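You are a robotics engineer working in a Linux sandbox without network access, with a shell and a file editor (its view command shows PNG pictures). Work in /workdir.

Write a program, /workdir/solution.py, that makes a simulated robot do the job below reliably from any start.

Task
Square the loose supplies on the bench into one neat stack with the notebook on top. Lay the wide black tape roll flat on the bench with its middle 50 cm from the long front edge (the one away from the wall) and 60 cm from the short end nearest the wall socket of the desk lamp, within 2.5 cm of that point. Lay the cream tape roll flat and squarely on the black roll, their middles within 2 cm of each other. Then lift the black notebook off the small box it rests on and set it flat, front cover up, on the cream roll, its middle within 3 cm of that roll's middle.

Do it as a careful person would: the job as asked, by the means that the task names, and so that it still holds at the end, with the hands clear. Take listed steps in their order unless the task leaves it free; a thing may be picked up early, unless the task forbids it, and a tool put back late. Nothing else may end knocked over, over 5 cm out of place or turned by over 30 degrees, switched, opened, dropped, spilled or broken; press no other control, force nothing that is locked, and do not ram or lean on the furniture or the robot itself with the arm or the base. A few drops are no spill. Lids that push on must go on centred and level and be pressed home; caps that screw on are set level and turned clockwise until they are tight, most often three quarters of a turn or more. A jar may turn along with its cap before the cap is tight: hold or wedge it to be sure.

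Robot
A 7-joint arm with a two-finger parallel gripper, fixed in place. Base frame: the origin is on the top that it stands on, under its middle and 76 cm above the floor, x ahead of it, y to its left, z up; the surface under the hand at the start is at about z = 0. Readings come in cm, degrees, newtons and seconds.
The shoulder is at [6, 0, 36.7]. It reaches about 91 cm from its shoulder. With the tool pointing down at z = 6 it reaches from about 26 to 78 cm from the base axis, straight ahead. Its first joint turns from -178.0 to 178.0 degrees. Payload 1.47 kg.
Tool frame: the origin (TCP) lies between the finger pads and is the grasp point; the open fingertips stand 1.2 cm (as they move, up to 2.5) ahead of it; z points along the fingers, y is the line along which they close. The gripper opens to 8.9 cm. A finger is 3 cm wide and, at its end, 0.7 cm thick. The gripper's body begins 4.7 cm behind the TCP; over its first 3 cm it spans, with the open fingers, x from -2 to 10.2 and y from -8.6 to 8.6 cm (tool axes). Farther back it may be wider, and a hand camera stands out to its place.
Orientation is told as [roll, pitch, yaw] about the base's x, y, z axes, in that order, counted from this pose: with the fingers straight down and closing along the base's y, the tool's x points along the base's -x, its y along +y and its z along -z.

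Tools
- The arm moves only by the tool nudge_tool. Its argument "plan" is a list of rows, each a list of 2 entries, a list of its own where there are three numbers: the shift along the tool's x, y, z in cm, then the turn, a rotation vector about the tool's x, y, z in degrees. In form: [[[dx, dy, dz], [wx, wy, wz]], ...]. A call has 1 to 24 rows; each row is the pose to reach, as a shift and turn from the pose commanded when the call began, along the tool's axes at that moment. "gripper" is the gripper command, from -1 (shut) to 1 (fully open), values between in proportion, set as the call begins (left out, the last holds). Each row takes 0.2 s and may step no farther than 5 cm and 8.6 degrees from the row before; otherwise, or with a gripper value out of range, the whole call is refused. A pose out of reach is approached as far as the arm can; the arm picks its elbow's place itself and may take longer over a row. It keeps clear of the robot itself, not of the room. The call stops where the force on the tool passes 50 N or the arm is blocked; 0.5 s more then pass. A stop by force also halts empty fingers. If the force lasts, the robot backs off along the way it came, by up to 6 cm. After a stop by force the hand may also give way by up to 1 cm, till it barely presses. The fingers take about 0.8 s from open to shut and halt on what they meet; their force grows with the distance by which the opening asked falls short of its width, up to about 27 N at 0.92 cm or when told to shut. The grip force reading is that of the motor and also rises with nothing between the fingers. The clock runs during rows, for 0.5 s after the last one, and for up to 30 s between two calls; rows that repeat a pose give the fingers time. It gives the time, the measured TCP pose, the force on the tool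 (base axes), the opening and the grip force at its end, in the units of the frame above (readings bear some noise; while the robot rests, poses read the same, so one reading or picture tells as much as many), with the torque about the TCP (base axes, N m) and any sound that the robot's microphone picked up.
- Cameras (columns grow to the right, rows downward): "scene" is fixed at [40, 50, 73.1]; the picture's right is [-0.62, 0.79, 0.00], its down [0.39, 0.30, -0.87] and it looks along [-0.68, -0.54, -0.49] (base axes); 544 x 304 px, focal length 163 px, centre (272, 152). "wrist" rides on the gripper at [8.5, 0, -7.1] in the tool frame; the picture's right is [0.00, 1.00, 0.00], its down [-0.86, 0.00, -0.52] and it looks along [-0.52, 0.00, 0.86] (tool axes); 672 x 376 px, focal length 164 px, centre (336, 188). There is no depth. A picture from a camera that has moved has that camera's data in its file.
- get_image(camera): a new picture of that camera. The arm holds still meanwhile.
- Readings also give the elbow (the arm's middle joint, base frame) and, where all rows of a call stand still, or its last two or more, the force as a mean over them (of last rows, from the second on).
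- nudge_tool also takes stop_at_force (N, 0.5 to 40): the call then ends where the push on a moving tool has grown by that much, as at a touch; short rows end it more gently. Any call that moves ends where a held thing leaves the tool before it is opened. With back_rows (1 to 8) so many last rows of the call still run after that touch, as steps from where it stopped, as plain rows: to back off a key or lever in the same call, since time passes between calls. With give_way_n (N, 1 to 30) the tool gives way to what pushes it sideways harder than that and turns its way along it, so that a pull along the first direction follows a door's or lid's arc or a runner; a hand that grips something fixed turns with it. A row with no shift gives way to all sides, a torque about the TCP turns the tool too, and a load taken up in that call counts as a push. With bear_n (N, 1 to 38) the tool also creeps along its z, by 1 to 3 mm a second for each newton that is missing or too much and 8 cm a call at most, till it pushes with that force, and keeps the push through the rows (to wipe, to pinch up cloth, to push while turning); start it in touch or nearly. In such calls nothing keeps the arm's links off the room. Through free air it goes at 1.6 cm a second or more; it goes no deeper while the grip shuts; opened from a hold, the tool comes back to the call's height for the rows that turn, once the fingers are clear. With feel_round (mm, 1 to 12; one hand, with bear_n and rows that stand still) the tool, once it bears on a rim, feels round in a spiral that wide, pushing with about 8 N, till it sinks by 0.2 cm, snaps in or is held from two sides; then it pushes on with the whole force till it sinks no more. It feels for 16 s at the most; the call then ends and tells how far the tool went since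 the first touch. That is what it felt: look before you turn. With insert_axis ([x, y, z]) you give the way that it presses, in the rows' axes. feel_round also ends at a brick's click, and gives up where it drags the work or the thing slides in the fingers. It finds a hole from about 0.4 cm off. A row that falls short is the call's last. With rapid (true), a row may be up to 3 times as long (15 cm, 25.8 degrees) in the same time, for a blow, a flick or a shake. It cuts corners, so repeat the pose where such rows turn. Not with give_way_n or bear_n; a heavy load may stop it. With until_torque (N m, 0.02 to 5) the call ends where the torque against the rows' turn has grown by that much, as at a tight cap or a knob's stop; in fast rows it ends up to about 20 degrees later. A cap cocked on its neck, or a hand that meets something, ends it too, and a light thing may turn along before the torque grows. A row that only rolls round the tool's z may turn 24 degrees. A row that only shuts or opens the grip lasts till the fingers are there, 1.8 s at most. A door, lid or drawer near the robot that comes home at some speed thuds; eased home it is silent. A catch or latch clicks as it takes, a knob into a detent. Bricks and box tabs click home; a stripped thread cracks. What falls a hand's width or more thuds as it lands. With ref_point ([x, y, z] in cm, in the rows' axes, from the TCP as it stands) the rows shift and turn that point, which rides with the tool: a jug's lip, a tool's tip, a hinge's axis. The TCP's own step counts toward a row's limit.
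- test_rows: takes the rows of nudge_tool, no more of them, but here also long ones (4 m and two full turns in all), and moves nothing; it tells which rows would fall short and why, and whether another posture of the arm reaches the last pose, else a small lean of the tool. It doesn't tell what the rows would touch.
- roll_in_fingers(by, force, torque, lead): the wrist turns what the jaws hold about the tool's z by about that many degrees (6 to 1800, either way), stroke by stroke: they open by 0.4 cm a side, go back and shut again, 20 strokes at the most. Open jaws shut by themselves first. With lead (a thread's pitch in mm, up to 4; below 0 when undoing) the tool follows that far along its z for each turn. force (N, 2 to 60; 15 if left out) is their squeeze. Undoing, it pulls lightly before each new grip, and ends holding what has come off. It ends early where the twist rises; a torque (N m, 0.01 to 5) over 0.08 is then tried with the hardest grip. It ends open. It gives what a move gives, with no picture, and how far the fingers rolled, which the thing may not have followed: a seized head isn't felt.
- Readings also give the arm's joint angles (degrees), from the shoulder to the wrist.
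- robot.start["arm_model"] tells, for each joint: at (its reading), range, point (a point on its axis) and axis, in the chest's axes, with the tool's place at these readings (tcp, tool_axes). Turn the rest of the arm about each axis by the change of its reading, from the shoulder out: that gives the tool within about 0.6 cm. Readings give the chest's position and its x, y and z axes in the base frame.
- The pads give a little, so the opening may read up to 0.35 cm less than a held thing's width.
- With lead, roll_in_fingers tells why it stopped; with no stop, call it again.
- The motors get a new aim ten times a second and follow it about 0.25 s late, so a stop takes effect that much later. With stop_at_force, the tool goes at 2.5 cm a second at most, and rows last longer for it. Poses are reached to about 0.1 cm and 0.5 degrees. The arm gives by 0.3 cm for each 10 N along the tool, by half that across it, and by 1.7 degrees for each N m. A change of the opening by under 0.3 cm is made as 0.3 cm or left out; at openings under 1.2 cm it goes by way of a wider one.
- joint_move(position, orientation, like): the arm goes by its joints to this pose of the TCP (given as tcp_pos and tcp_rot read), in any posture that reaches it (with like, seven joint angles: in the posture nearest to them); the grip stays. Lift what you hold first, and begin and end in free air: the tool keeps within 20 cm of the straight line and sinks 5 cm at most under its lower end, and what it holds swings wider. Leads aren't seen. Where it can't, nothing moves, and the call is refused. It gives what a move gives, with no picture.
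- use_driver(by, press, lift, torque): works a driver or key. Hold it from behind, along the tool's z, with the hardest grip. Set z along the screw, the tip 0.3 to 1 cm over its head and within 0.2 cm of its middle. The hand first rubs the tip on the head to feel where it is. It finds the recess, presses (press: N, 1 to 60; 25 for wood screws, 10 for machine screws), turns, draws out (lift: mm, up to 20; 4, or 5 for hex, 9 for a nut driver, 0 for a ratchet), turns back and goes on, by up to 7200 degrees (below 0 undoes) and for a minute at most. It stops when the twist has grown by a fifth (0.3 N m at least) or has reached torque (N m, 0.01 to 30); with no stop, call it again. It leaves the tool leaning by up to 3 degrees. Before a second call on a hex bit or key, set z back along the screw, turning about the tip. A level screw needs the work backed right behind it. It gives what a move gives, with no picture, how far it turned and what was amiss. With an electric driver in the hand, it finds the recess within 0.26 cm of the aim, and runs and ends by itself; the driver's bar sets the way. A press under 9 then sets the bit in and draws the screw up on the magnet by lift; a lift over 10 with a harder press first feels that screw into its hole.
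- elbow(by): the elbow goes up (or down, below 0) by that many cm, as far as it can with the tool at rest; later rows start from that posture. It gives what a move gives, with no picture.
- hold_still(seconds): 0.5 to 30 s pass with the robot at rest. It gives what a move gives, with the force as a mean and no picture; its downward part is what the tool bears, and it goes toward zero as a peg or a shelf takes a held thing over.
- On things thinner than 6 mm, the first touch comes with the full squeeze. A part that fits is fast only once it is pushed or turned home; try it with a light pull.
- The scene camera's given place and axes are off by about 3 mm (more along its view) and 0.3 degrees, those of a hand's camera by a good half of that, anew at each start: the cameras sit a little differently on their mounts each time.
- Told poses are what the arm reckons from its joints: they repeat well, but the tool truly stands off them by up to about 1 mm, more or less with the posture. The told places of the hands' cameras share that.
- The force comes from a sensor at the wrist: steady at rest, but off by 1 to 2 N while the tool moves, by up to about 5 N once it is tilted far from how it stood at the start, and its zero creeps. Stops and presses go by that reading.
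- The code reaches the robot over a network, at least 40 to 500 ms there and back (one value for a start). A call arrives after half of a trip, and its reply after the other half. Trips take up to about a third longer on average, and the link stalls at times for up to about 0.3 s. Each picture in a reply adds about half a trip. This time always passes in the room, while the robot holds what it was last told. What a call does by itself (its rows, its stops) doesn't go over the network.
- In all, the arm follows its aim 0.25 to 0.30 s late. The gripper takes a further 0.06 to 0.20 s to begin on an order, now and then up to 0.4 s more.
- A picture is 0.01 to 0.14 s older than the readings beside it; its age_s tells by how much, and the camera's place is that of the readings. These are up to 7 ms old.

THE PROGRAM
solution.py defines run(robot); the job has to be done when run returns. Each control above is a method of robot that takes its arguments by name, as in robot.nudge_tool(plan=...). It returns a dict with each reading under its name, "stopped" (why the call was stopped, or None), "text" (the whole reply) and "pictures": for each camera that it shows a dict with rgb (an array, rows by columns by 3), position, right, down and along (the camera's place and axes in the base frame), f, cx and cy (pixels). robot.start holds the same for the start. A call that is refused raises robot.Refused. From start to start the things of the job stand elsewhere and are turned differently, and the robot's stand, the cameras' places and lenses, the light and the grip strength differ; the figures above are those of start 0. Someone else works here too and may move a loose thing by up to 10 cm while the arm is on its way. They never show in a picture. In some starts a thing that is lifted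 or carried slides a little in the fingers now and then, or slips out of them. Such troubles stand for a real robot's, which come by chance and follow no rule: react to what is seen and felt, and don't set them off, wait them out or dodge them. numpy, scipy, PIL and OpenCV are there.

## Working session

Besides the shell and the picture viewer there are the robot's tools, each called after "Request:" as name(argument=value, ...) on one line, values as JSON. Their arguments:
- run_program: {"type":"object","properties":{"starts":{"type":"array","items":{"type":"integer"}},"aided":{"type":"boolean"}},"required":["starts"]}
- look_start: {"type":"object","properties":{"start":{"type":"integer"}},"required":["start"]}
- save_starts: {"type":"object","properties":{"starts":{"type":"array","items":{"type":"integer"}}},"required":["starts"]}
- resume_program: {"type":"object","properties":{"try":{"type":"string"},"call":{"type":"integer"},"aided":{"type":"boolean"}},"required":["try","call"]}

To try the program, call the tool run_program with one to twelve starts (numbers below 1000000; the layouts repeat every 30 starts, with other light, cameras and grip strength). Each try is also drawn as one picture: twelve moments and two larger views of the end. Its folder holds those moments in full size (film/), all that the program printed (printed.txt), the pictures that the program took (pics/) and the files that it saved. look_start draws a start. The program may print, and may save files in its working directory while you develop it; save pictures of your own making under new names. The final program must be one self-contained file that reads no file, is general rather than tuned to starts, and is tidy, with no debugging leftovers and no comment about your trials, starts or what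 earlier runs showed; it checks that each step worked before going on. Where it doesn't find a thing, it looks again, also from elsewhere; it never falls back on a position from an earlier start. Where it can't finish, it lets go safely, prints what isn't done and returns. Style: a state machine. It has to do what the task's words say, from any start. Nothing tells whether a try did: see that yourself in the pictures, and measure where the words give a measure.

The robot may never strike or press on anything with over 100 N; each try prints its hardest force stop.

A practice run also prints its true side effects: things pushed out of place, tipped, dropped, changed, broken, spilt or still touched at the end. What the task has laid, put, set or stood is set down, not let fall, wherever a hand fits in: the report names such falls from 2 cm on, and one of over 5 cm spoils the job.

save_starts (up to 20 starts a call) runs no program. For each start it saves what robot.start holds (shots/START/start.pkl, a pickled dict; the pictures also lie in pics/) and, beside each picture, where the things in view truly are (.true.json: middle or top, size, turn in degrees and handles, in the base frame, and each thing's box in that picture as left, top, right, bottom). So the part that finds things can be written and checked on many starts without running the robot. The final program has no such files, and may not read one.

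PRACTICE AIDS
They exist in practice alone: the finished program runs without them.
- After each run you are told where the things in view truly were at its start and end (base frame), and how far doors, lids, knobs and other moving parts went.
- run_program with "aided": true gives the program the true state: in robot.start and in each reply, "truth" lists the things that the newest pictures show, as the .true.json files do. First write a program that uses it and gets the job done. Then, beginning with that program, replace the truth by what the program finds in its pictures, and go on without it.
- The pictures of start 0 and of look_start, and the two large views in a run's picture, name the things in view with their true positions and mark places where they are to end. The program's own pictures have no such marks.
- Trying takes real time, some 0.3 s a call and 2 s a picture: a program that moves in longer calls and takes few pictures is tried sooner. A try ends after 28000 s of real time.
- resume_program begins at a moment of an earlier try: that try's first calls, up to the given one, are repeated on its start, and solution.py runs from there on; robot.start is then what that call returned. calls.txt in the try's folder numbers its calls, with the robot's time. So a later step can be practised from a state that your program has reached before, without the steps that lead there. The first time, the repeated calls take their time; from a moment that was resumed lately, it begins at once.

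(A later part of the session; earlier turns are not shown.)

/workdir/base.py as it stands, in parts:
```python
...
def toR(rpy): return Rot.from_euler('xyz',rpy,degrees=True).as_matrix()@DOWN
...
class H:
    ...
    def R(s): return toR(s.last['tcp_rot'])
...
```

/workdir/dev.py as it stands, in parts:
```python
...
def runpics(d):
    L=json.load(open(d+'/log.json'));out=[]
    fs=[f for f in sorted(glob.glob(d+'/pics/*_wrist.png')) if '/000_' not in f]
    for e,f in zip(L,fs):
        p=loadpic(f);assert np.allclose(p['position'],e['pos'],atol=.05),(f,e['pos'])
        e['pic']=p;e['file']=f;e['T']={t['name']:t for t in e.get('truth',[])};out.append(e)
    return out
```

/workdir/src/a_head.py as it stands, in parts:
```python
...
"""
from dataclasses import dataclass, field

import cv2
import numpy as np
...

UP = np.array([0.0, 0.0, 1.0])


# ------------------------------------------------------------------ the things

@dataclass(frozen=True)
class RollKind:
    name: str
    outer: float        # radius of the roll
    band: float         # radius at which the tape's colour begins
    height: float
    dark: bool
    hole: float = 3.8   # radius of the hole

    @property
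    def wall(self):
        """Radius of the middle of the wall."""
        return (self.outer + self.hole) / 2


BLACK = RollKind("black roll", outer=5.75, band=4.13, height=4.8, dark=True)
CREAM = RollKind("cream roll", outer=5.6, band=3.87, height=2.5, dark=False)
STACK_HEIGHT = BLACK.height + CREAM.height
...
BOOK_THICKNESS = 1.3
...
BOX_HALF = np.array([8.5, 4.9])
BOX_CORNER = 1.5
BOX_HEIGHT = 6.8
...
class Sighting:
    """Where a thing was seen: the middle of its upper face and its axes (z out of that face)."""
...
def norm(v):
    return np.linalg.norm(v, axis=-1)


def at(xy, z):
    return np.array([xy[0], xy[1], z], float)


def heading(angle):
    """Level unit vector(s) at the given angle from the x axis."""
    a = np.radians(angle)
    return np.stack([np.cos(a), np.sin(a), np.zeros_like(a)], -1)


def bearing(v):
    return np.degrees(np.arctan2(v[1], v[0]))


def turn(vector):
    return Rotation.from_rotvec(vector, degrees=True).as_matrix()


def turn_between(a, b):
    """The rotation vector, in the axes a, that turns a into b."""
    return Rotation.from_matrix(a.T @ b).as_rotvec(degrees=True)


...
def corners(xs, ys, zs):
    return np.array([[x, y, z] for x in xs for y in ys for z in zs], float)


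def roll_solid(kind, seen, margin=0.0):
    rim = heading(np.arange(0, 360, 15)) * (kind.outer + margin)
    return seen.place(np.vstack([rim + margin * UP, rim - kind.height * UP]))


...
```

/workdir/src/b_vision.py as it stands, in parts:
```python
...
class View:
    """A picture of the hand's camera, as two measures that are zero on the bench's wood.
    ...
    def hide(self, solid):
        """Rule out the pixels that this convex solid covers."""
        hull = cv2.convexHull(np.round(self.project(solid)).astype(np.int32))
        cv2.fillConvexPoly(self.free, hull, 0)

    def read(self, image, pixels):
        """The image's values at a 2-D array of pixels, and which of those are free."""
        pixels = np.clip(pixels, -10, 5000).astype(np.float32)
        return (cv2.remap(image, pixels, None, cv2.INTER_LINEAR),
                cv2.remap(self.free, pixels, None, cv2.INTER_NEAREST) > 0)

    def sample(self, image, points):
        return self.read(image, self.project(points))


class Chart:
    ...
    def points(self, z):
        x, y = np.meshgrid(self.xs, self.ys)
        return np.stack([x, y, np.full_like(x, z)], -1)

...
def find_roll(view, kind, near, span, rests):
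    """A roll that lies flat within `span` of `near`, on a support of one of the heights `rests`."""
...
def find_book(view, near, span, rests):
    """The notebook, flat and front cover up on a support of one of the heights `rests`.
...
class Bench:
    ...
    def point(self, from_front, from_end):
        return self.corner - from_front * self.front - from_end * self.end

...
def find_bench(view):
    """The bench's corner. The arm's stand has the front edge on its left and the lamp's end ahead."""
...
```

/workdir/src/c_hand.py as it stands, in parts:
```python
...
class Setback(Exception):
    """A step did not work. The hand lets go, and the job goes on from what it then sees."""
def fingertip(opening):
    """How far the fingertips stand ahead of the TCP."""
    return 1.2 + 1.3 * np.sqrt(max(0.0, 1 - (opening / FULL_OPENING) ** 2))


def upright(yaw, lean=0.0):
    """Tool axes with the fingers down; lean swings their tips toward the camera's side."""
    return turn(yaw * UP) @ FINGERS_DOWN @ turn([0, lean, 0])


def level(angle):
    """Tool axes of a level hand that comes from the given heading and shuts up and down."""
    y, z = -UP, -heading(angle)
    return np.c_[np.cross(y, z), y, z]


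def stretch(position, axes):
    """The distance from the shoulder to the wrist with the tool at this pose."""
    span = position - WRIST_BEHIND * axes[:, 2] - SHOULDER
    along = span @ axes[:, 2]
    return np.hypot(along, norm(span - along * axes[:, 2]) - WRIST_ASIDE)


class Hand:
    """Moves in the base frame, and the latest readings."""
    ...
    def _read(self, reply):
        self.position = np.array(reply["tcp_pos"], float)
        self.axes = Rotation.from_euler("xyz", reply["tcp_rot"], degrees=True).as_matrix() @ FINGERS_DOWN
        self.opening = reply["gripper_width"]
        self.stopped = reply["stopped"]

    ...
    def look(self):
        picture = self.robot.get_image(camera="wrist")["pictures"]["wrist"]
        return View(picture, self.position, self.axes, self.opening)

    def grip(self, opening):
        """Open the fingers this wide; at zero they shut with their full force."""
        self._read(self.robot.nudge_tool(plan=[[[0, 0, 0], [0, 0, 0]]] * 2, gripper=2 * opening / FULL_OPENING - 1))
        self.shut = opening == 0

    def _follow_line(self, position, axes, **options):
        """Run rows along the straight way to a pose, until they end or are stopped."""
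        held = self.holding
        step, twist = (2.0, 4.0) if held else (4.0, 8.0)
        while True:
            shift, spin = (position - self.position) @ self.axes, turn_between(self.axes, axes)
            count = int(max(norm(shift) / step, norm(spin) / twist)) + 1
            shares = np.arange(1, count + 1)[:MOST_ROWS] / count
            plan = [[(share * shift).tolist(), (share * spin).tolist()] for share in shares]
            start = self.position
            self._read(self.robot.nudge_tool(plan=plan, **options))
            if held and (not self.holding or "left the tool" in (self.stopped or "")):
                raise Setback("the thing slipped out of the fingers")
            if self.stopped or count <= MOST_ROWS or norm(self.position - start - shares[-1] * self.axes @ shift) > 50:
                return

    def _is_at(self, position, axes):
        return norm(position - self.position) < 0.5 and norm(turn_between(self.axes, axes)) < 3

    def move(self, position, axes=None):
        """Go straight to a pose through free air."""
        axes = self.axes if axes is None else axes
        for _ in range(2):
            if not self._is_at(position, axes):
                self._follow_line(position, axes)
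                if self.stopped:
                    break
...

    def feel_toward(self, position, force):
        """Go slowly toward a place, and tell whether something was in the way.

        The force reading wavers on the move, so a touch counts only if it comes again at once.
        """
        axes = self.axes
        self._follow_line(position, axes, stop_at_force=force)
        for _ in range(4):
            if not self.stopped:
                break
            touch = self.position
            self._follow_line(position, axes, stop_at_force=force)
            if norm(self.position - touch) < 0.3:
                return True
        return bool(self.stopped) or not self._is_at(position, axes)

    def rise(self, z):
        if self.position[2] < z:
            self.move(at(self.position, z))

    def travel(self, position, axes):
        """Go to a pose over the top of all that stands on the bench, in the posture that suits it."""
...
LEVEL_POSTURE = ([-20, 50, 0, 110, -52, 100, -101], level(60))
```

```bash
cd /workdir; python3 - <<'EOF'
s=open('src/c_hand.py').read()
a=s.index('    def _follow_line');b=s.index('    def feel_toward')
s=s[:a]+'''    def _follow_line(self, position, axes, **options):
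        """Run rows along the straight way to a pose, more gently with a thing in the fingers."""
        held = self.holding
        step, twist = (2.0, 4.0) if held else (4.0, 8.0)
        shift, spin = (position - self.position) @ self.axes, turn_between(self.axes, axes)
        count = min(int(max(norm(shift) / step, norm(spin) / twist)) + 1, MOST_ROWS)
        plan = [[(share * shift).tolist(), (share * spin).tolist()] for share in np.arange(1, count + 1) / count]
        self._read(self.robot.nudge_tool(plan=plan, **options))
        if held and (not self.holding or "left the tool" in (self.stopped or "")):
            raise Setback("the thing slipped out of the fingers")

    def _is_at(self, position, axes, within=0.6):
        return norm(position - self.position) < within and norm(turn_between(self.axes, axes)) < 5 * within

    def move(self, position, axes=None):
        """Go straight to a pose through free air."""
        axes = self.axes if axes is None else axes
        if self._is_at(position, axes, within=0.15):
            return
        self._follow_line(position, axes)
        if not self.stopped and not self._is_at(position, axes):
            self._follow_line(position, axes)
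        if not self._is_at(position, axes):
            raise Setback(f"the hand did not get to its aim ({self.stopped or 'it fell short'})")

'''+s[b:]
open('src/c_hand.py','w').write(s)
s=open('src/a_head.py').read()
s=s.replace('''from dataclasses import dataclass, field
''','''from dataclasses import dataclass, field
from enum import Enum, auto
''')
s=s.replace('''UP = np.array([0.0, 0.0, 1.0])
''','''UP = np.array([0.0, 0.0, 1.0])

# ------------------------------------------------------------------ the task

FROM_FRONT, FROM_END = 50.0, 60.0
# Things are laid anew when they seem farther off than this, which is well inside the task's limits.
BLACK_TOLERANCE, CREAM_TOLERANCE, BOOK_TOLERANCE = 1.3, 1.1, 2.0
MOST_STEPS = 90

# ------------------------------------------------------------------ the robot

FINGERS_DOWN = np.diag([-1.0, 1.0, -1.0])
FULL_OPENING = 8.89
CAMERA_PLACE = np.array([8.5, 0.0, -7.1])
SHOULDER = np.array([6.0, 0.0, 36.7])
WRIST_BEHIND, WRIST_ASIDE, MOST_STRETCH = 24.7, 7.6, 63.5
MOST_ROWS = 24
TRAVEL_HEIGHT = 18.0
TURNING_PLACE = np.array([38.0, -20.0, 34.0])
WORK_MIDDLE, WORK_SPAN = np.array([40.0, -25.0]), 48.0
''')
open('src/a_head.py','w').write(s)
EOF
cat > src/d_plan.py <<'EOF'


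# ------------------------------------------------------------------ planning

OVERVIEWS = [(np.array(place, float), upright(-90, 28))
             for place in ((50, -30, 45), (58, -10, 38), (30, -32, 42), (42, -8, 45))]

# The outline of the hand about a roll's wall, with some room to spare, in the tool's axes.
HAND_HULL = np.vstack([corners((-2.5, 0, 2.5), (-4.5, 4.5), [1.5]), corners((-3, 0, 3), (-8, 8), [-3]),
                       corners((-4, 4), (-9.5, 9.5), [-6]), corners((7, 11.5), (-4.5, 4.5), [-5])])


class Surroundings:
    """Where the hand has room: a point is clear if an overview sees bare wood behind it."""

    def __init__(self):
        self.views = []

    def add(self, view):
        clutter = (np.abs(view.grey) > 0.17).astype(np.uint8)
        clutter = cv2.morphologyEx(clutter, cv2.MORPH_OPEN, np.ones((5, 5), np.uint8))
        self.views.append((view, clutter.astype(np.float32)))

    def crowding(self, points, rolls=()):
        """The share of the points that may lie in something, the given (kind, sighting) rolls included."""
        samples = [view.sample(clutter, points[None]) for view, clutter in self.views]
        clear = np.any([free & (clutter < 0.5) for clutter, free in samples], 0)[0]
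        seen = np.any([free for _, free in samples], 0)[0]
        blocked = (seen & ~clear) | (points[:, 2] < 0)
        for kind, roll in rolls:
            local = (points - roll.top) @ roll.axes
            blocked |= (norm(local[:, :2]) < kind.outer + 0.5) & (local[:, 2] < 1)
        return blocked.mean()


def vantage(target):
    """A pose with the camera above the target and the arm on the robot's side of it."""
    axes = upright(np.clip(bearing(target - SHOULDER) - 180, -240, -75), 15)
    position = target + 26 * UP - axes @ CAMERA_PLACE
    while stretch(position, axes) > MOST_STRETCH - 1:
        position -= heading(bearing(position - SHOULDER))
    return position, axes


@dataclass
class Errand:
    """A roll to carry, and where the middle of its upper face is to end."""
    kind: RollKind
    top: np.ndarray


@dataclass
class Grasp:
    """The tool's axes, and the TCP's offset from the middle of the thing's upper face."""
    axes: np.ndarray
    offset: np.ndarray


def wall_grasp(kind, yaw, lean, side):
    """A grasp on the wall of a level roll, with the fingertips clear of what the roll lies on."""
    axes, tilt = upright(yaw, lean), np.radians(lean)
    pads = max(kind.height / 2, 0.3 + 1.3 * np.cos(tilt) + 1.5 * abs(np.sin(tilt)))
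    return Grasp(axes, side * kind.wall * axes[:, 1] + (pads - kind.height) * UP - 1.2 * axes[:, 2])


def choose_grasp(errand, seen, surroundings, others):
    """The wall grasp that has the most room and is easiest to reach, at both ends of the errand."""
    def cost(yaw, lean, side):
        grasp = wall_grasp(errand.kind, yaw, lean, side)
        total = 0.03 * abs(lean)
        for top, rolls in ((seen.top, others), (errand.top, others if errand.top[2] < STACK_HEIGHT else ())):
            position = top + grasp.offset
            reach = stretch(position, grasp.axes)
            if reach > MOST_STRETCH:
                return np.inf
            total += 0.02 * reach + 20 * surroundings.crowding(position + HAND_HULL @ grasp.axes.T, rolls)
        return total

    options = [(cost(yaw, lean, side), yaw, lean, side)
               for yaw in range(-240, -70, 15) for lean in (0, 10, 20, 30, 40) for side in (-1, 1)]
    best, *choice = min(options)
    if best == np.inf:
        raise Setback(f"the {errand.kind.name} is out of reach")
    return wall_grasp(errand.kind, *choice)


def parking_place(surroundings, goal, cream, black):
    """A bare spot of the bench for the cream roll, near it and well away from the black roll's way."""
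    def cost(spot):
        rim = spot + np.vstack([radius * heading(np.arange(0, 360, 30)) for radius in (4, 9)])
        return (surroundings.crowding(rim, [(BLACK, black)]) * 200 + norm(spot[:2] - cream.xy)
                + stretch(spot, upright(0)))

    spots = [at(goal, 0) + 18 * heading(angle) for angle in range(0, 360, 15)]
    return at(min(spots, key=cost), CREAM.height)


def distance_to_way(point, start, end):
    way = end - start
    share = np.clip((point - start) @ way / max(way @ way, 1e-6), 0, 1)
    return norm(start + share * way - point)


def box_outline(seen):
    """The rim of the box's lid, taken to lie squarely under the notebook as it was seen."""
    out = heading(np.arange(1, 360, 4))
    rim = np.sign(out) * at(BOX_HALF - BOX_CORNER, 0) + BOX_CORNER * out
    return seen.place(np.linspace(rim, np.roll(rim, 1, 0), 20).reshape(-1, 3))


@dataclass
class Pinch:
    """A level grasp along a line through the notebook's middle."""
    angle: float    # heading that the hand comes from
    tips: float     # distance of the fingertips from the middle
    lack: float     # how much farther in they would go, were the notebook's support not in the way


def choose_pinch(book, support, best_angle):
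    """Pinch an end of the notebook, from as near the best heading as its turn allows."""
    yaw = bearing(book.axes[:, 0])
    sides = [end + slant for end in (0, 180) for slant in range(-24, 25, 4)]
    side = min(sides, key=lambda side: abs((yaw + side - best_angle + 180) % 360 - 180))
    offsets = (support - book.top) @ turn((yaw + side) * UP)
    in_the_way = offsets[np.abs(offsets[:, 1]) < 1.7, 0].max(initial=0.0)
    tips = max(in_the_way + 0.4, DEEP_PINCH)
    return Pinch(yaw + side, tips, tips - DEEP_PINCH)
EOF
cat > src/e_job.py <<'EOF'


# ------------------------------------------------------------------ the job

class State(Enum):
    SURVEY = auto()
    CHECK_ROLLS = auto()
    GRASP_ROLL = auto()
    CARRY_ROLL = auto()
    LAY_ROLL = auto()
    CHECK_BOOK = auto()
    PINCH_BOOK = auto()
    DRAW_BOOK = auto()
    CARRY_BOOK = auto()
    LAY_BOOK = auto()
    LET_GO = auto()
    DONE = auto()


class Job:
    """The state machine. Each state is the method of its name, and returns the next state."""

    def __init__(self, robot):
        self.robot = robot
        self.hand = Hand(robot)
        self.surroundings = Surroundings()
        self.goal = None        # the measured point of the bench
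        self.rolls = {}         # the latest sighting of each kind of roll
        self.book = None        # the latest sighting of the notebook
        self.box = None         # the outline of the box's lid, once the notebook has been shifted on it
        self.errand = self.grasp = self.pinch = None
        self.taken_at = None    # the pose at which the fingers last shut
        self.steps_done = 0     # how many of the task's three steps were last seen to hold

    def run(self):
        state, trouble = State.SURVEY, "too many tries were needed"
        for _ in range(MOST_STEPS):
            try:
                state = getattr(self, state.name.lower())()
            except (Setback, self.robot.Refused) as setback:
                trouble = str(setback)
                print(f"{state.name}: {trouble}")
                state = State.LET_GO
            if state is State.DONE:
                print("The stack is made.")
                return
        self.give_up(trouble)

    def give_up(self, trouble):
        try:
            self.let_go()
        except (Setback, self.robot.Refused) as setback:
            print(f"The hand could not get clear: {setback}")
        steps = ["the black roll at its point", "the cream roll on the black roll", "the notebook on the cream roll"]
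        print(f"Not done: {'; '.join(steps[self.steps_done:])}. Last trouble: {trouble}.")

    # -------------------------------------------------------------- looking

    def look_from(self, position, axes):
        self.hand.travel(position, axes)
        if self.hand.opening < FULL_OPENING - 0.5:
            self.hand.grip(FULL_OPENING)
        return self.hand.look()

    def search(self, name, find, last):
        """Look from above where a thing was last seen, then above wherever an overview shows it."""
        for overview in [None] + OVERVIEWS:
            if overview is not None:
                last = find(self.look_from(*overview), WORK_MIDDLE, WORK_SPAN)
            seen = last and find(self.look_from(*vantage(last.top)), last.xy, 25)
            if seen and norm(seen.xy - last.xy) > 12:
                seen = find(self.look_from(*vantage(seen.top)), seen.xy, 12)
            if seen:
                return seen
        raise Setback(f"the {name} is nowhere to be seen")

    def locate_roll(self, kind):
        rests = [0.0] if kind is BLACK else [0.0, BLACK.height]
        self.rolls[kind] = self.search(kind.name, lambda view, near, span: find_roll(view, kind, near, span, rests),
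                                       self.rolls.get(kind))
        return self.rolls[kind]

    def survey(self):
        """Measure the goal from the bench's corner, in two pictures that agree."""
        goals = []
        for overview in OVERVIEWS:
            view = self.look_from(*overview)
            bench = find_bench(view)
            self.book = self.book or find_book(view, WORK_MIDDLE, WORK_SPAN, [BOX_HEIGHT])
            for kind in (BLACK, CREAM):
                seen = find_roll(view, kind, WORK_MIDDLE, WORK_SPAN, [0.0])
                if seen:
                    self.rolls[kind] = seen
                    view.hide(roll_solid(kind, seen, margin=1.0))
            self.surroundings.add(view)
            if bench is None:
                continue
            goal = bench.point(FROM_FRONT, FROM_END)
            for earlier in goals:
                if norm(goal - earlier) < 1.5:
                    self.goal = (goal + earlier) / 2
                    return State.CHECK_ROLLS
            goals.append(goal)
        raise Setback("the bench's corner was not found")

    # -------------------------------------------------------------- the rolls

    def check_rolls(self):
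        """See how the rolls lie, and choose what to do next."""
        cream = self.locate_roll(CREAM)
        stacked = cream.top[2] > BLACK.height
        black = self.rolls.get(BLACK, cream) if stacked else self.locate_roll(BLACK)
        self.steps_done = int(norm(black.xy - self.goal) < BLACK_TOLERANCE)
        if self.steps_done and stacked and norm(cream.xy - black.xy) < CREAM_TOLERANCE:
            self.steps_done = 2
            return State.CHECK_BOOK
        if self.steps_done and not stacked:
            self.errand = Errand(CREAM, at(black.xy, STACK_HEIGHT))
        elif stacked or norm(cream.xy - self.goal) < BLACK.outer + CREAM.outer + 1:
            self.errand = Errand(CREAM, parking_place(self.surroundings, self.goal, cream, black))
        else:
            self.errand = Errand(BLACK, at(self.goal, BLACK.height))
        return State.GRASP_ROLL

    def other_rolls(self):
        return [(kind, seen) for kind, seen in self.rolls.items() if kind is not self.errand.kind]

    def grasp_roll(self):
        """Hover over the roll's wall, see that it is still there, go down and shut the fingers."""
        hand, kind = self.hand, self.errand.kind
        seen = self.rolls[kind]
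        beside = [(other, roll) for other, roll in self.other_rolls() if norm(roll.xy - seen.xy) > other.outer]
        self.grasp = grasp = choose_grasp(self.errand, seen, self.surroundings, beside)
        above = (max(seen.top[2], BLACK.height) - seen.top[2] + 4.5 - grasp.offset[2]) * UP
        hand.travel(seen.top + grasp.offset + above, grasp.axes)
        hand.grip(ROLL_OPENING)
        again = find_roll(hand.look(), kind, seen.xy, 14, [seen.top[2] - kind.height])
        if again is None:
            raise Setback(f"the {kind.name} is no longer where it was")
        self.rolls[kind] = again
        if norm(again.xy - seen.xy) > 1.2:
            return State.GRASP_ROLL
        hand.move(again.top + grasp.offset + above)
        if hand.feel_toward(again.top + grasp.offset, force=5):
            raise Setback(f"the fingers met something on their way down to the {kind.name}")
        self.shut_on(kind.name, kind.outer - kind.hole + 0.2)
        return State.CARRY_ROLL

    def shut_on(self, name, thickness):
        self.hand.grip(0)
        self.taken_at = self.hand.position, self.hand.axes
        if abs(self.hand.opening - thickness) > 0.5:
            raise Setback(f"the fingers did not shut on the {name} as they should")

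    def look_at_held_roll(self):
        """See where the roll hangs in the fingers. Returns the picture with the roll ruled out."""
        hand, kind = self.hand, self.errand.kind
        view, top = hand.look(), hand.position - self.grasp.offset
        seen = find_roll(view, kind, top[:2], 3, [top[2] - kind.height])
        if seen is None:
            raise Setback(f"the {kind.name} does not hang in the fingers as it should")
        self.rolls[kind] = Sighting(at(seen.xy, kind.height))
        view.hide(roll_solid(kind, seen, margin=0.5))
        return view, hand.position - seen.top

    def carry_roll(self):
        """Carry the roll low over the bench until it hangs just above its place."""
        hand, kind, top = self.hand, self.errand.kind, self.errand.top
        start, offset = self.rolls[kind], self.grasp.offset
        onto_black = top[2] >= STACK_HEIGHT
        stop = top[:2]
        if onto_black:
            away = start.xy - stop
            stop = stop + away * min(1.0, 14 / norm(away))
        floor = start.top[2] - kind.height
        for other, roll in self.other_rolls():
            if distance_to_way(roll.xy, start.xy, stop) < kind.outer + other.outer + 1.5:
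                floor = max(floor, roll.top[2])
        height = floor + CARRY_GAP + kind.height
        hand.move(at(start.xy, height) + offset)
        hand.move(at(stop, height) + offset)
        if onto_black:
            hand.rise(top[2] + CARRY_GAP + offset[2])
        view, offset = self.look_at_held_roll()
        if onto_black:
            black = find_roll(view, BLACK, top[:2], 14, [0.0])
            if black and norm(black.xy - top[:2]) > 1.5:
                raise Setback("the black roll has been moved")
        hand.move(at(top[:2] + offset[:2], hand.position[2]))
        return State.LAY_ROLL

    def lay_roll(self):
        self.set_down(self.errand.top[2] + self.grasp.offset[2])
        self.rolls[self.errand.kind] = Sighting(self.errand.top)
        self.release()
        return State.CHECK_ROLLS

    # -------------------------------------------------------------- the notebook

    def book_is_on_stack(self):
        return self.book.top[2] > BLACK.height and norm(self.book.xy - self.rolls[CREAM].xy) < CREAM.outer

    def check_book(self):
        """See where the notebook lies, and whether the job is done."""
        self.book = self.search("notebook", lambda view, near, span: find_book(view, near, span, [BOX_HEIGHT, 0.0]), self.book)
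        if self.book.top[2] < BLACK.height:
            raise Setback("the notebook lies on the bench")
        if self.book_is_on_stack() and norm(self.book.xy - self.rolls[CREAM].xy) < BOOK_TOLERANCE:
            self.steps_done = 3
            return State.DONE
        return State.PINCH_BOOK

    def pinch_book(self):
        """Bring the level hand up to the notebook's end, see that it is still there and pinch it."""
        hand, book = self.hand, self.book
        if self.book_is_on_stack():
            support = self.rolls[CREAM].place(BLACK.outer * heading(np.arange(0, 360, 5)))
            rest, best_angle = STACK_HEIGHT, STACK_APPROACH
        else:
            support = box_outline(book) if self.box is None else self.box
            rest, best_angle = BOX_HEIGHT, BOX_APPROACH
        self.pinch = pinch = choose_pinch(book, support, best_angle)
        middle, out = at(book.xy, rest + BOOK_THICKNESS / 2), heading(pinch.angle)
        hand.travel(middle + 17 * out + 14 * UP, level(pinch.angle))
        again = find_book(hand.look(), book.xy, 14, [rest])
        if again is None or norm(again.xy - book.xy) > 1.5:
            raise Setback("the notebook is no longer where it was")
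        hand.grip(BOOK_OPENING)
        hand.move(middle + 17 * out + 3 * UP)
        if hand.feel_toward(middle + 17 * out, force=5):
            raise Setback("the hand met something on its way down to the notebook")
        aim = middle + (pinch.tips + fingertip(BOOK_THICKNESS)) * out
        if hand.feel_toward(aim, force=2.5) and norm(hand.position - aim) > 0.8:
            raise Setback("the fingers met something on their way to the notebook")
        self.shut_on("notebook", BOOK_THICKNESS)
        self.grasp = Grasp(hand.axes, hand.position - at(book.xy, rest + BOOK_THICKNESS))
        if pinch.lack > 1.2 and not self.book_is_on_stack():
            self.box = support
            return State.DRAW_BOOK
        return State.CARRY_BOOK

    def draw_book(self):
        """Shift the notebook out over the box's rim, so that the fingers can take a deeper hold."""
        hand = self.hand
        rest, shift = hand.position[2], (self.pinch.lack + 0.2) * heading(self.pinch.angle)
        hand.move(hand.position + 0.8 * UP)
        hand.move(hand.position + shift)
        self.book = Sighting(self.book.top + shift, self.book.axes)
        self.set_down(rest)
        self.release()
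        return State.CHECK_BOOK

    def carry_book(self):
        hand = self.hand
        height = STACK_HEIGHT + BOOK_THICKNESS / 2 + 2.5
        swing = turn((STACK_APPROACH - self.pinch.angle) * UP)
        hand.rise(height)
        hand.move(at(self.rolls[CREAM].xy + (swing @ self.grasp.offset)[:2], height), level(STACK_APPROACH))
        self.book = Sighting(at(self.rolls[CREAM].xy, STACK_HEIGHT + BOOK_THICKNESS), swing @ self.book.axes)
        return State.LAY_BOOK

    def lay_book(self):
        self.set_down(STACK_HEIGHT + BOOK_THICKNESS / 2)
        self.release()
        return State.CHECK_BOOK

    # -------------------------------------------------------------- setting down and letting go

    def set_down(self, z):
        """Lower what is held until its support takes it, which is due with the TCP at height z."""
        if not self.hand.feel_toward(at(self.hand.position, z - 1.0), force=3):
            raise Setback("nothing was felt under the thing that was to be set down")

    def release(self):
        """Open the fingers a little, draw them back and rise."""
        hand = self.hand
        is_level = hand.posture is LEVEL_POSTURE
        if hand.shut:
            hand.grip(BOOK_OPENING if is_level else max(ROLL_OPENING, hand.opening + 1))
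        if hand.position[2] < TRAVEL_HEIGHT:
            hand.move(hand.position + (-8 * hand.axes[:, 2] if is_level else 6 * UP))
            hand.rise(TRAVEL_HEIGHT)

    def let_go(self):
        """Put whatever is held back where it was taken, get clear and take stock again."""
        hand = self.hand
        hand.grip(0 if hand.shut else hand.opening)
        if hand.holding:
            position, axes = self.taken_at
            if norm(hand.position[:2] - position[:2]) > 1:
                hand.rise(position[2] + CARRY_GAP)
                hand.move(at(position, hand.position[2]), axes)
            hand.feel_toward(position - 0.5 * UP, force=3)
        self.release()
        if self.goal is None:
            return State.SURVEY
        return State.CHECK_BOOK if self.steps_done >= 2 else State.CHECK_ROLLS


def run(robot):
    Job(robot).run()
EOF
python3 - <<'EOF'
s=open('/workdir/src/a_head.py').read()
s=s.replace('''WORK_MIDDLE, WORK_SPAN''','''ROLL_OPENING, BOOK_OPENING = 5.0, 3.0
CARRY_GAP = 1.8
DEEP_PINCH = 7.0
BOX_APPROACH, STACK_APPROACH = 24.0, 80.0
WORK_MIDDLE, WORK_SPAN''')
open('/workdir/src/a_head.py','w').write(s)
EOF
cat > src/z_dev.py <<'EOF'


# ---- dev harness
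import json as _json, time as _time, traceback as _tb, builtins as _bi
_LOG=[];_TXT=open('trace.txt','w')
def _say(*a): _bi.print(*a,file=_TXT,flush=True)
def _r(v,n=1): return np.round(v,n).tolist()
_SHORT={'duct tape':'B','masking tape':'C','notebook':'N','lid':'L'}
class _Proxy:
    def __init__(s,r): s.r=r;s.start=r.start;s.Refused=r.Refused;s.last=r.start;s.state='';s.n=0;s.hook=None
    def __getattr__(s,name):
        def call(**k):
            if s.hook: s.hook(s,name,k)
            r=getattr(s.r,name)(**k);s.n+=1
            if name=='get_image':
                _LOG.append(dict(tag=s.state,truth=r.get('truth',[]),pos=r['pictures']['wrist']['position'].tolist(),tcp=s.last['tcp_pos'],rot=s.last['tcp_rot'],w=s.last['gripper_width']));_json.dump(_LOG,open('log.json','w'))
                _say(f'  {s.n} pic#{len(_LOG)-1}',*[f"{_SHORT[t['name']]}{t['centre']}y{t['yaw']:.0f}t{t['tilt']}" for t in r.get('truth',[]) if t['name'] in _SHORT])
            elif 'tcp_pos' in r:
                s.last=r
                _say(f'  {s.n}',name[:5],{a:b for a,b in k.items() if a in('stop_at_force','bear_n')} or '',r['clock'],_r(r['tcp_pos']),_r(r['tcp_rot'],0),'F',_r(r['ft_force']),'T',_r(r['wrist_torque'],2),'w',r['gripper_width'],(r['stopped'] or '')[:45],str(r.get('sound') or '')[:60])
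            return r
        return call
def _wrapfind(n):
    f=globals()[n]
    def g(view,*a,**k):
        s=f(view,*a,**k);_say('    ',n,getattr(a[0],'name','') if a else '',s and (_r(s.top,2),'yaw',_r(bearing(s.axes[:,0])),'tilt',_r(s.tilt),'q',_r(s.quality,2)));return s
    globals()[n]=g
for _n in ('find_roll','find_book'): _wrapfind(_n)
_HOOK=None
def run(robot):
    p=_Proxy(robot);job=Job(p);seq=[];p.hook=_HOOK;p.job=job
    for st in State:
        if hasattr(job,st.name.lower()):
            def w(f=getattr(job,st.name.lower()),st=st):
                p.state=st.name;_say(st.name);seq.append(''.join(x[:2] for x in st.name.title().split('_')))
                try: return f()
                except Exception as e: _say('  !!',repr(e));raise
            setattr(job,st.name.lower(),w)
    try: job.run()
    except Exception: _say(_tb.format_exc());print('CRASH',_tb.format_exc()[-400:])
    print(len(seq),'steps',p.last['clock'],'s goal',job.goal is not None and _r(job.goal,2))
EOF
cat > build.sh <<'EOF'
#!/bin/bash
cd /workdir
if [ "$1" = final ]; then cat src/[a-e]_*.py > solution.py; else cat src/[a-e]_*.py src/z_dev.py $2 > solution.py; fi
python3 -m py_compile solution.py && rm -rf __pycache__/solution*; wc -l solution.py
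EOF
chmod +x build.sh; ./build.sh dev
cat > tv.py <<'EOF'
import sys,time;sys.path.insert(0,'/workdir')
from dev import *
exec(''.join(open(f).read() for f in sorted(glob.glob('/workdir/src/[a-e]_*.py'))))
from base import toR
def mk(e): return View(e['pic'],np.array(e['tcp']),toR(e['rot']),e['w'])
EOF
python3 - <<'EOF'
from tv import *
for i in (1,4,8):
    e=runpics(f'runs/007_start{i}')[0];v=mk(e);S=Surroundings();R={}
    goal=find_bench(v).point(50,60)
    for k in (BLACK,CREAM):
        R[k]=find_roll(v,k,WORK_MIDDLE,WORK_SPAN,[0.]);v.hide(roll_solid(k,R[k],1))
    S.add(v)
    t=time.time()
    g=choose_grasp(Errand(BLACK,at(goal,4.8)),R[BLACK],S,[(CREAM,R[CREAM])]);print(np.round(g.offset,1),np.round(g.axes[:,0],2),time.time()-t)
    g=choose_grasp(Errand(CREAM,at(goal,7.3)),R[CREAM],S,[(BLACK,Sighting(at(goal,4.8)))]);print(np.round(g.offset,1),np.round(g.axes[:,0],2))
    print(parking_place(S,goal,Sighting(at(goal+[8,-2],2.5)),R[BLACK]),vantage(R[CREAM].top)[0])
    b=find_book(v,WORK_MIDDLE,WORK_SPAN,[6.8]);print(choose_pinch(b,box_outline(b),24))
Image.fromarray((S.views[0][1]*155+S.views[0][0].free*100).astype('uint8')).save('pics/o1.png')
EOF
```

```text
1052 solution.py
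[-3.4  3.4 -1.2] [0.71 0.71 0.  ] 0.01533198356628418
[-3.3  3.3  0.3] [0.71 0.71 0.  ]
[ 26.09907181 -19.32145638   2.5       ] [ 50.14066088 -36.18827766  19.44196475]
Pinch(angle=np.float64(24.41038972062751), tips=np.float64(9.677494332690516), lack=np.float64(2.6774943326905163))
[-4.1  2.4 -1.2] [0.5  0.87 0.  ] 0.013744354248046875
[-1.4  4.5  0.5] [0.95 0.25 0.17]
[ 36.69345393 -22.59105869   2.5       ] [ 64.30132703 -36.7638129   19.44196475]
Pinch(angle=np.float64(24.449130815817398), tips=np.float64(9.677494332690513), lack=np.float64(2.6774943326905127))
[-4.1  2.4 -1.2] [0.5  0.87 0.  ] 0.013938426971435547
[-3.3  3.3  0.3] [0.71 0.71 0.  ]
[ 32.59273443 -22.50871681   2.5       ] [ 57.83912436 -40.87627482  19.44196475]
Pinch(angle=np.float64(24.799085161190202), tips=np.float64(9.677494332690516), lack=np.float64(2.6774943326905163))
```

View /workdir/pics/o1.png

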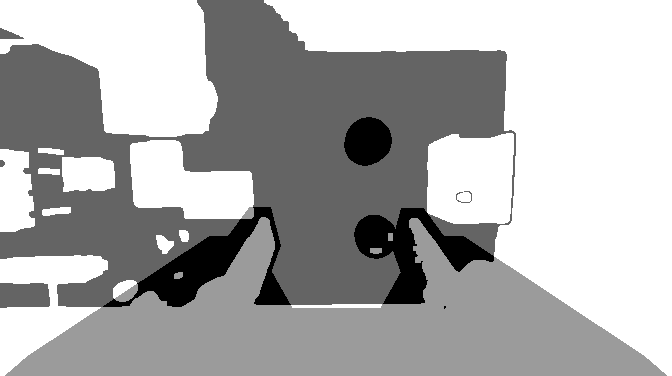

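Request:
run_program(starts=[1,2,4,12], aided=true)

```text
start 1: the program ran to its end; ended at 732 s after 455 calls; force stops 0; side effects: none; picture: runs/008_start1/film.png
truly, at the start (base frame, cm): duct tape middle [48.3, -25.7, 2.4], turned -96.0 degrees; lab bench top [-15.0, -27.5, 0.0], turned -90.0 degrees; masking tape middle [55.0, -40.0, 1.3], turned -90.0 degrees; notebook middle [5.0, -30.0, 7.4], turned -90.0 degrees; ballast pot middle [-13.0, -45.0, 4.3], turned 180.0 degrees; cap middle [-12.0, -59.0, 12.9], turned 180.0 degrees
truly, at the end (base frame, cm): duct tape middle [34.9, -34.7, 2.4], turned -92.0 degrees; lab bench top [-15.0, -27.5, 0.0], turned -90.0 degrees; masking tape middle [56.2, -43.4, 1.3], turned -107.0 degrees; notebook middle [5.0, -30.0, 7.4], turned -90.0 degrees
CARRY_ROLL: the black roll does not hang in the fingers as it should
CARRY_ROLL: the cream roll does not hang in the fingers as it should
CARRY_ROLL: the cream roll does not hang in the fingers as it should
CARRY_ROLL: the cream roll does not hang in the fingers as it should
CARRY_ROLL: the cream roll does not hang in the fingers as it should
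CARRY_ROLL: the cream roll does not hang in the fingers as it should
CARRY_ROLL: the cream roll does not hang in the fingers as it should
CARRY_ROLL: the cream roll does not hang in the fingers as it should
CARRY_ROLL: the cream roll does not hang in the fingers as it should
CARRY_ROLL: the cream roll does not hang in the fingers as it should
CARRY_ROLL: the cream roll does not hang in the fingers as it should
GRASP_ROLL: the cream roll is no longer where it was
CARRY_ROLL: the cream roll does not hang in the fingers as it should
GRASP_ROLL: the cream roll is no longer where it was
GRASP_ROLL: the cream roll is no longer where it was
GRASP_ROLL: the cream roll is no longer where it was
GRASP_ROLL: the cream roll is no longer where it was
GRASP_ROLL: the cream roll is no longer where it was
GRASP_ROLL: the cream roll is no longer where it was
GRASP_ROLL: the cream roll is no longer where it was
GRASP_ROLL: the cream roll is no longer where it was
GRASP_ROLL: the cream roll is no longer where it was
GRASP_ROLL: the cream roll is no longer where it was
GRASP_ROLL: the cream roll is no longer where it was
Not done: the cream roll on the black roll; the notebook on the cream roll. Last trouble: the cream roll is no longer where it was.
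91 steps 731.5 s goal [35.16, -34.85]

start 2: the program ran to its end; ended at 166 s after 98 calls; force stops 0; side effects: none; picture: runs/008_start2/film.png
truly, at the start (base frame, cm): duct tape middle [55.3, -12.3, 2.4], turned 169.0 degrees; lab bench top [-10.0, -27.5, 0.0], turned -90.0 degrees; masking tape middle [60.0, -40.0, 1.3], turned -90.0 degrees; notebook middle [10.0, -30.0, 7.4], turned -90.0 degrees
truly, at the end (base frame, cm): lab bench top [-10.0, -27.5, 0.0], turned -90.0 degrees; notebook middle [40.2, -35.8, 8.0], turned -34.0 degrees; lid middle [10.0, -30.0, 5.9], turned 0.0 degrees; spares box middle [10.0, -30.0, 3.0], turned 0.0 degrees
The stack is made.
18 steps 166.1 s goal [39.65, -35.11]

start 4: the program ran to its end; ended at 165 s after 102 calls; force stops 0; side effects: none; picture: runs/008_start4/film.png
truly, at the start (base frame, cm): duct tape middle [67.6, -18.2, 2.4], turned -63.0 degrees; masking tape middle [70.0, -40.0, 1.3], turned -90.0 degrees; notebook middle [20.0, -30.0, 7.4], turned -90.0 degrees
truly, at the end (base frame, cm): notebook middle [49.3, -35.1, 8.0], turned -34.0 degrees; lid middle [20.0, -30.0, 5.9], turned 0.0 degrees; spares box middle [20.0, -30.0, 3.0], turned 0.0 degrees
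The stack is made.
18 steps 164.8 s goal [49.44, -35.18]

start 12: the program ran to its end; ended at 219 s after 124 calls; force stops 0; side effects: none; picture: runs/008_start12/film.png
truly, at the start (base frame, cm): duct tape middle [65.0, -20.0, 2.4], turned -90.0 degrees; lab bench top [0.0, -27.5, 0.0], turned -90.0 degrees; masking tape middle [66.7, -47.8, 1.3], turned -5.0 degrees; notebook middle [20.0, -30.0, 7.4], turned -90.0 degrees
truly, at the end (base frame, cm): duct tape middle [50.1, -34.9, 2.4], turned -104.0 degrees; lab bench top [0.0, -27.5, 0.0], turned -90.0 degrees; notebook middle [49.8, -34.7, 8.0], turned -34.0 degrees; lid middle [20.0, -30.0, 5.9], turned 0.0 degrees; spares box middle [20.0, -30.0, 3.0], turned 0.0 degrees
truly, parts that move: bench scale tare button slides from 0 (shut) to 2 (open) mm: -0 at the start, -0 to -0 on the way, -0 at the end
CARRY_ROLL: the black roll does not hang in the fingers as it should
The stack is made.
22 steps 218.3 s goal [50.01, -34.44]
```

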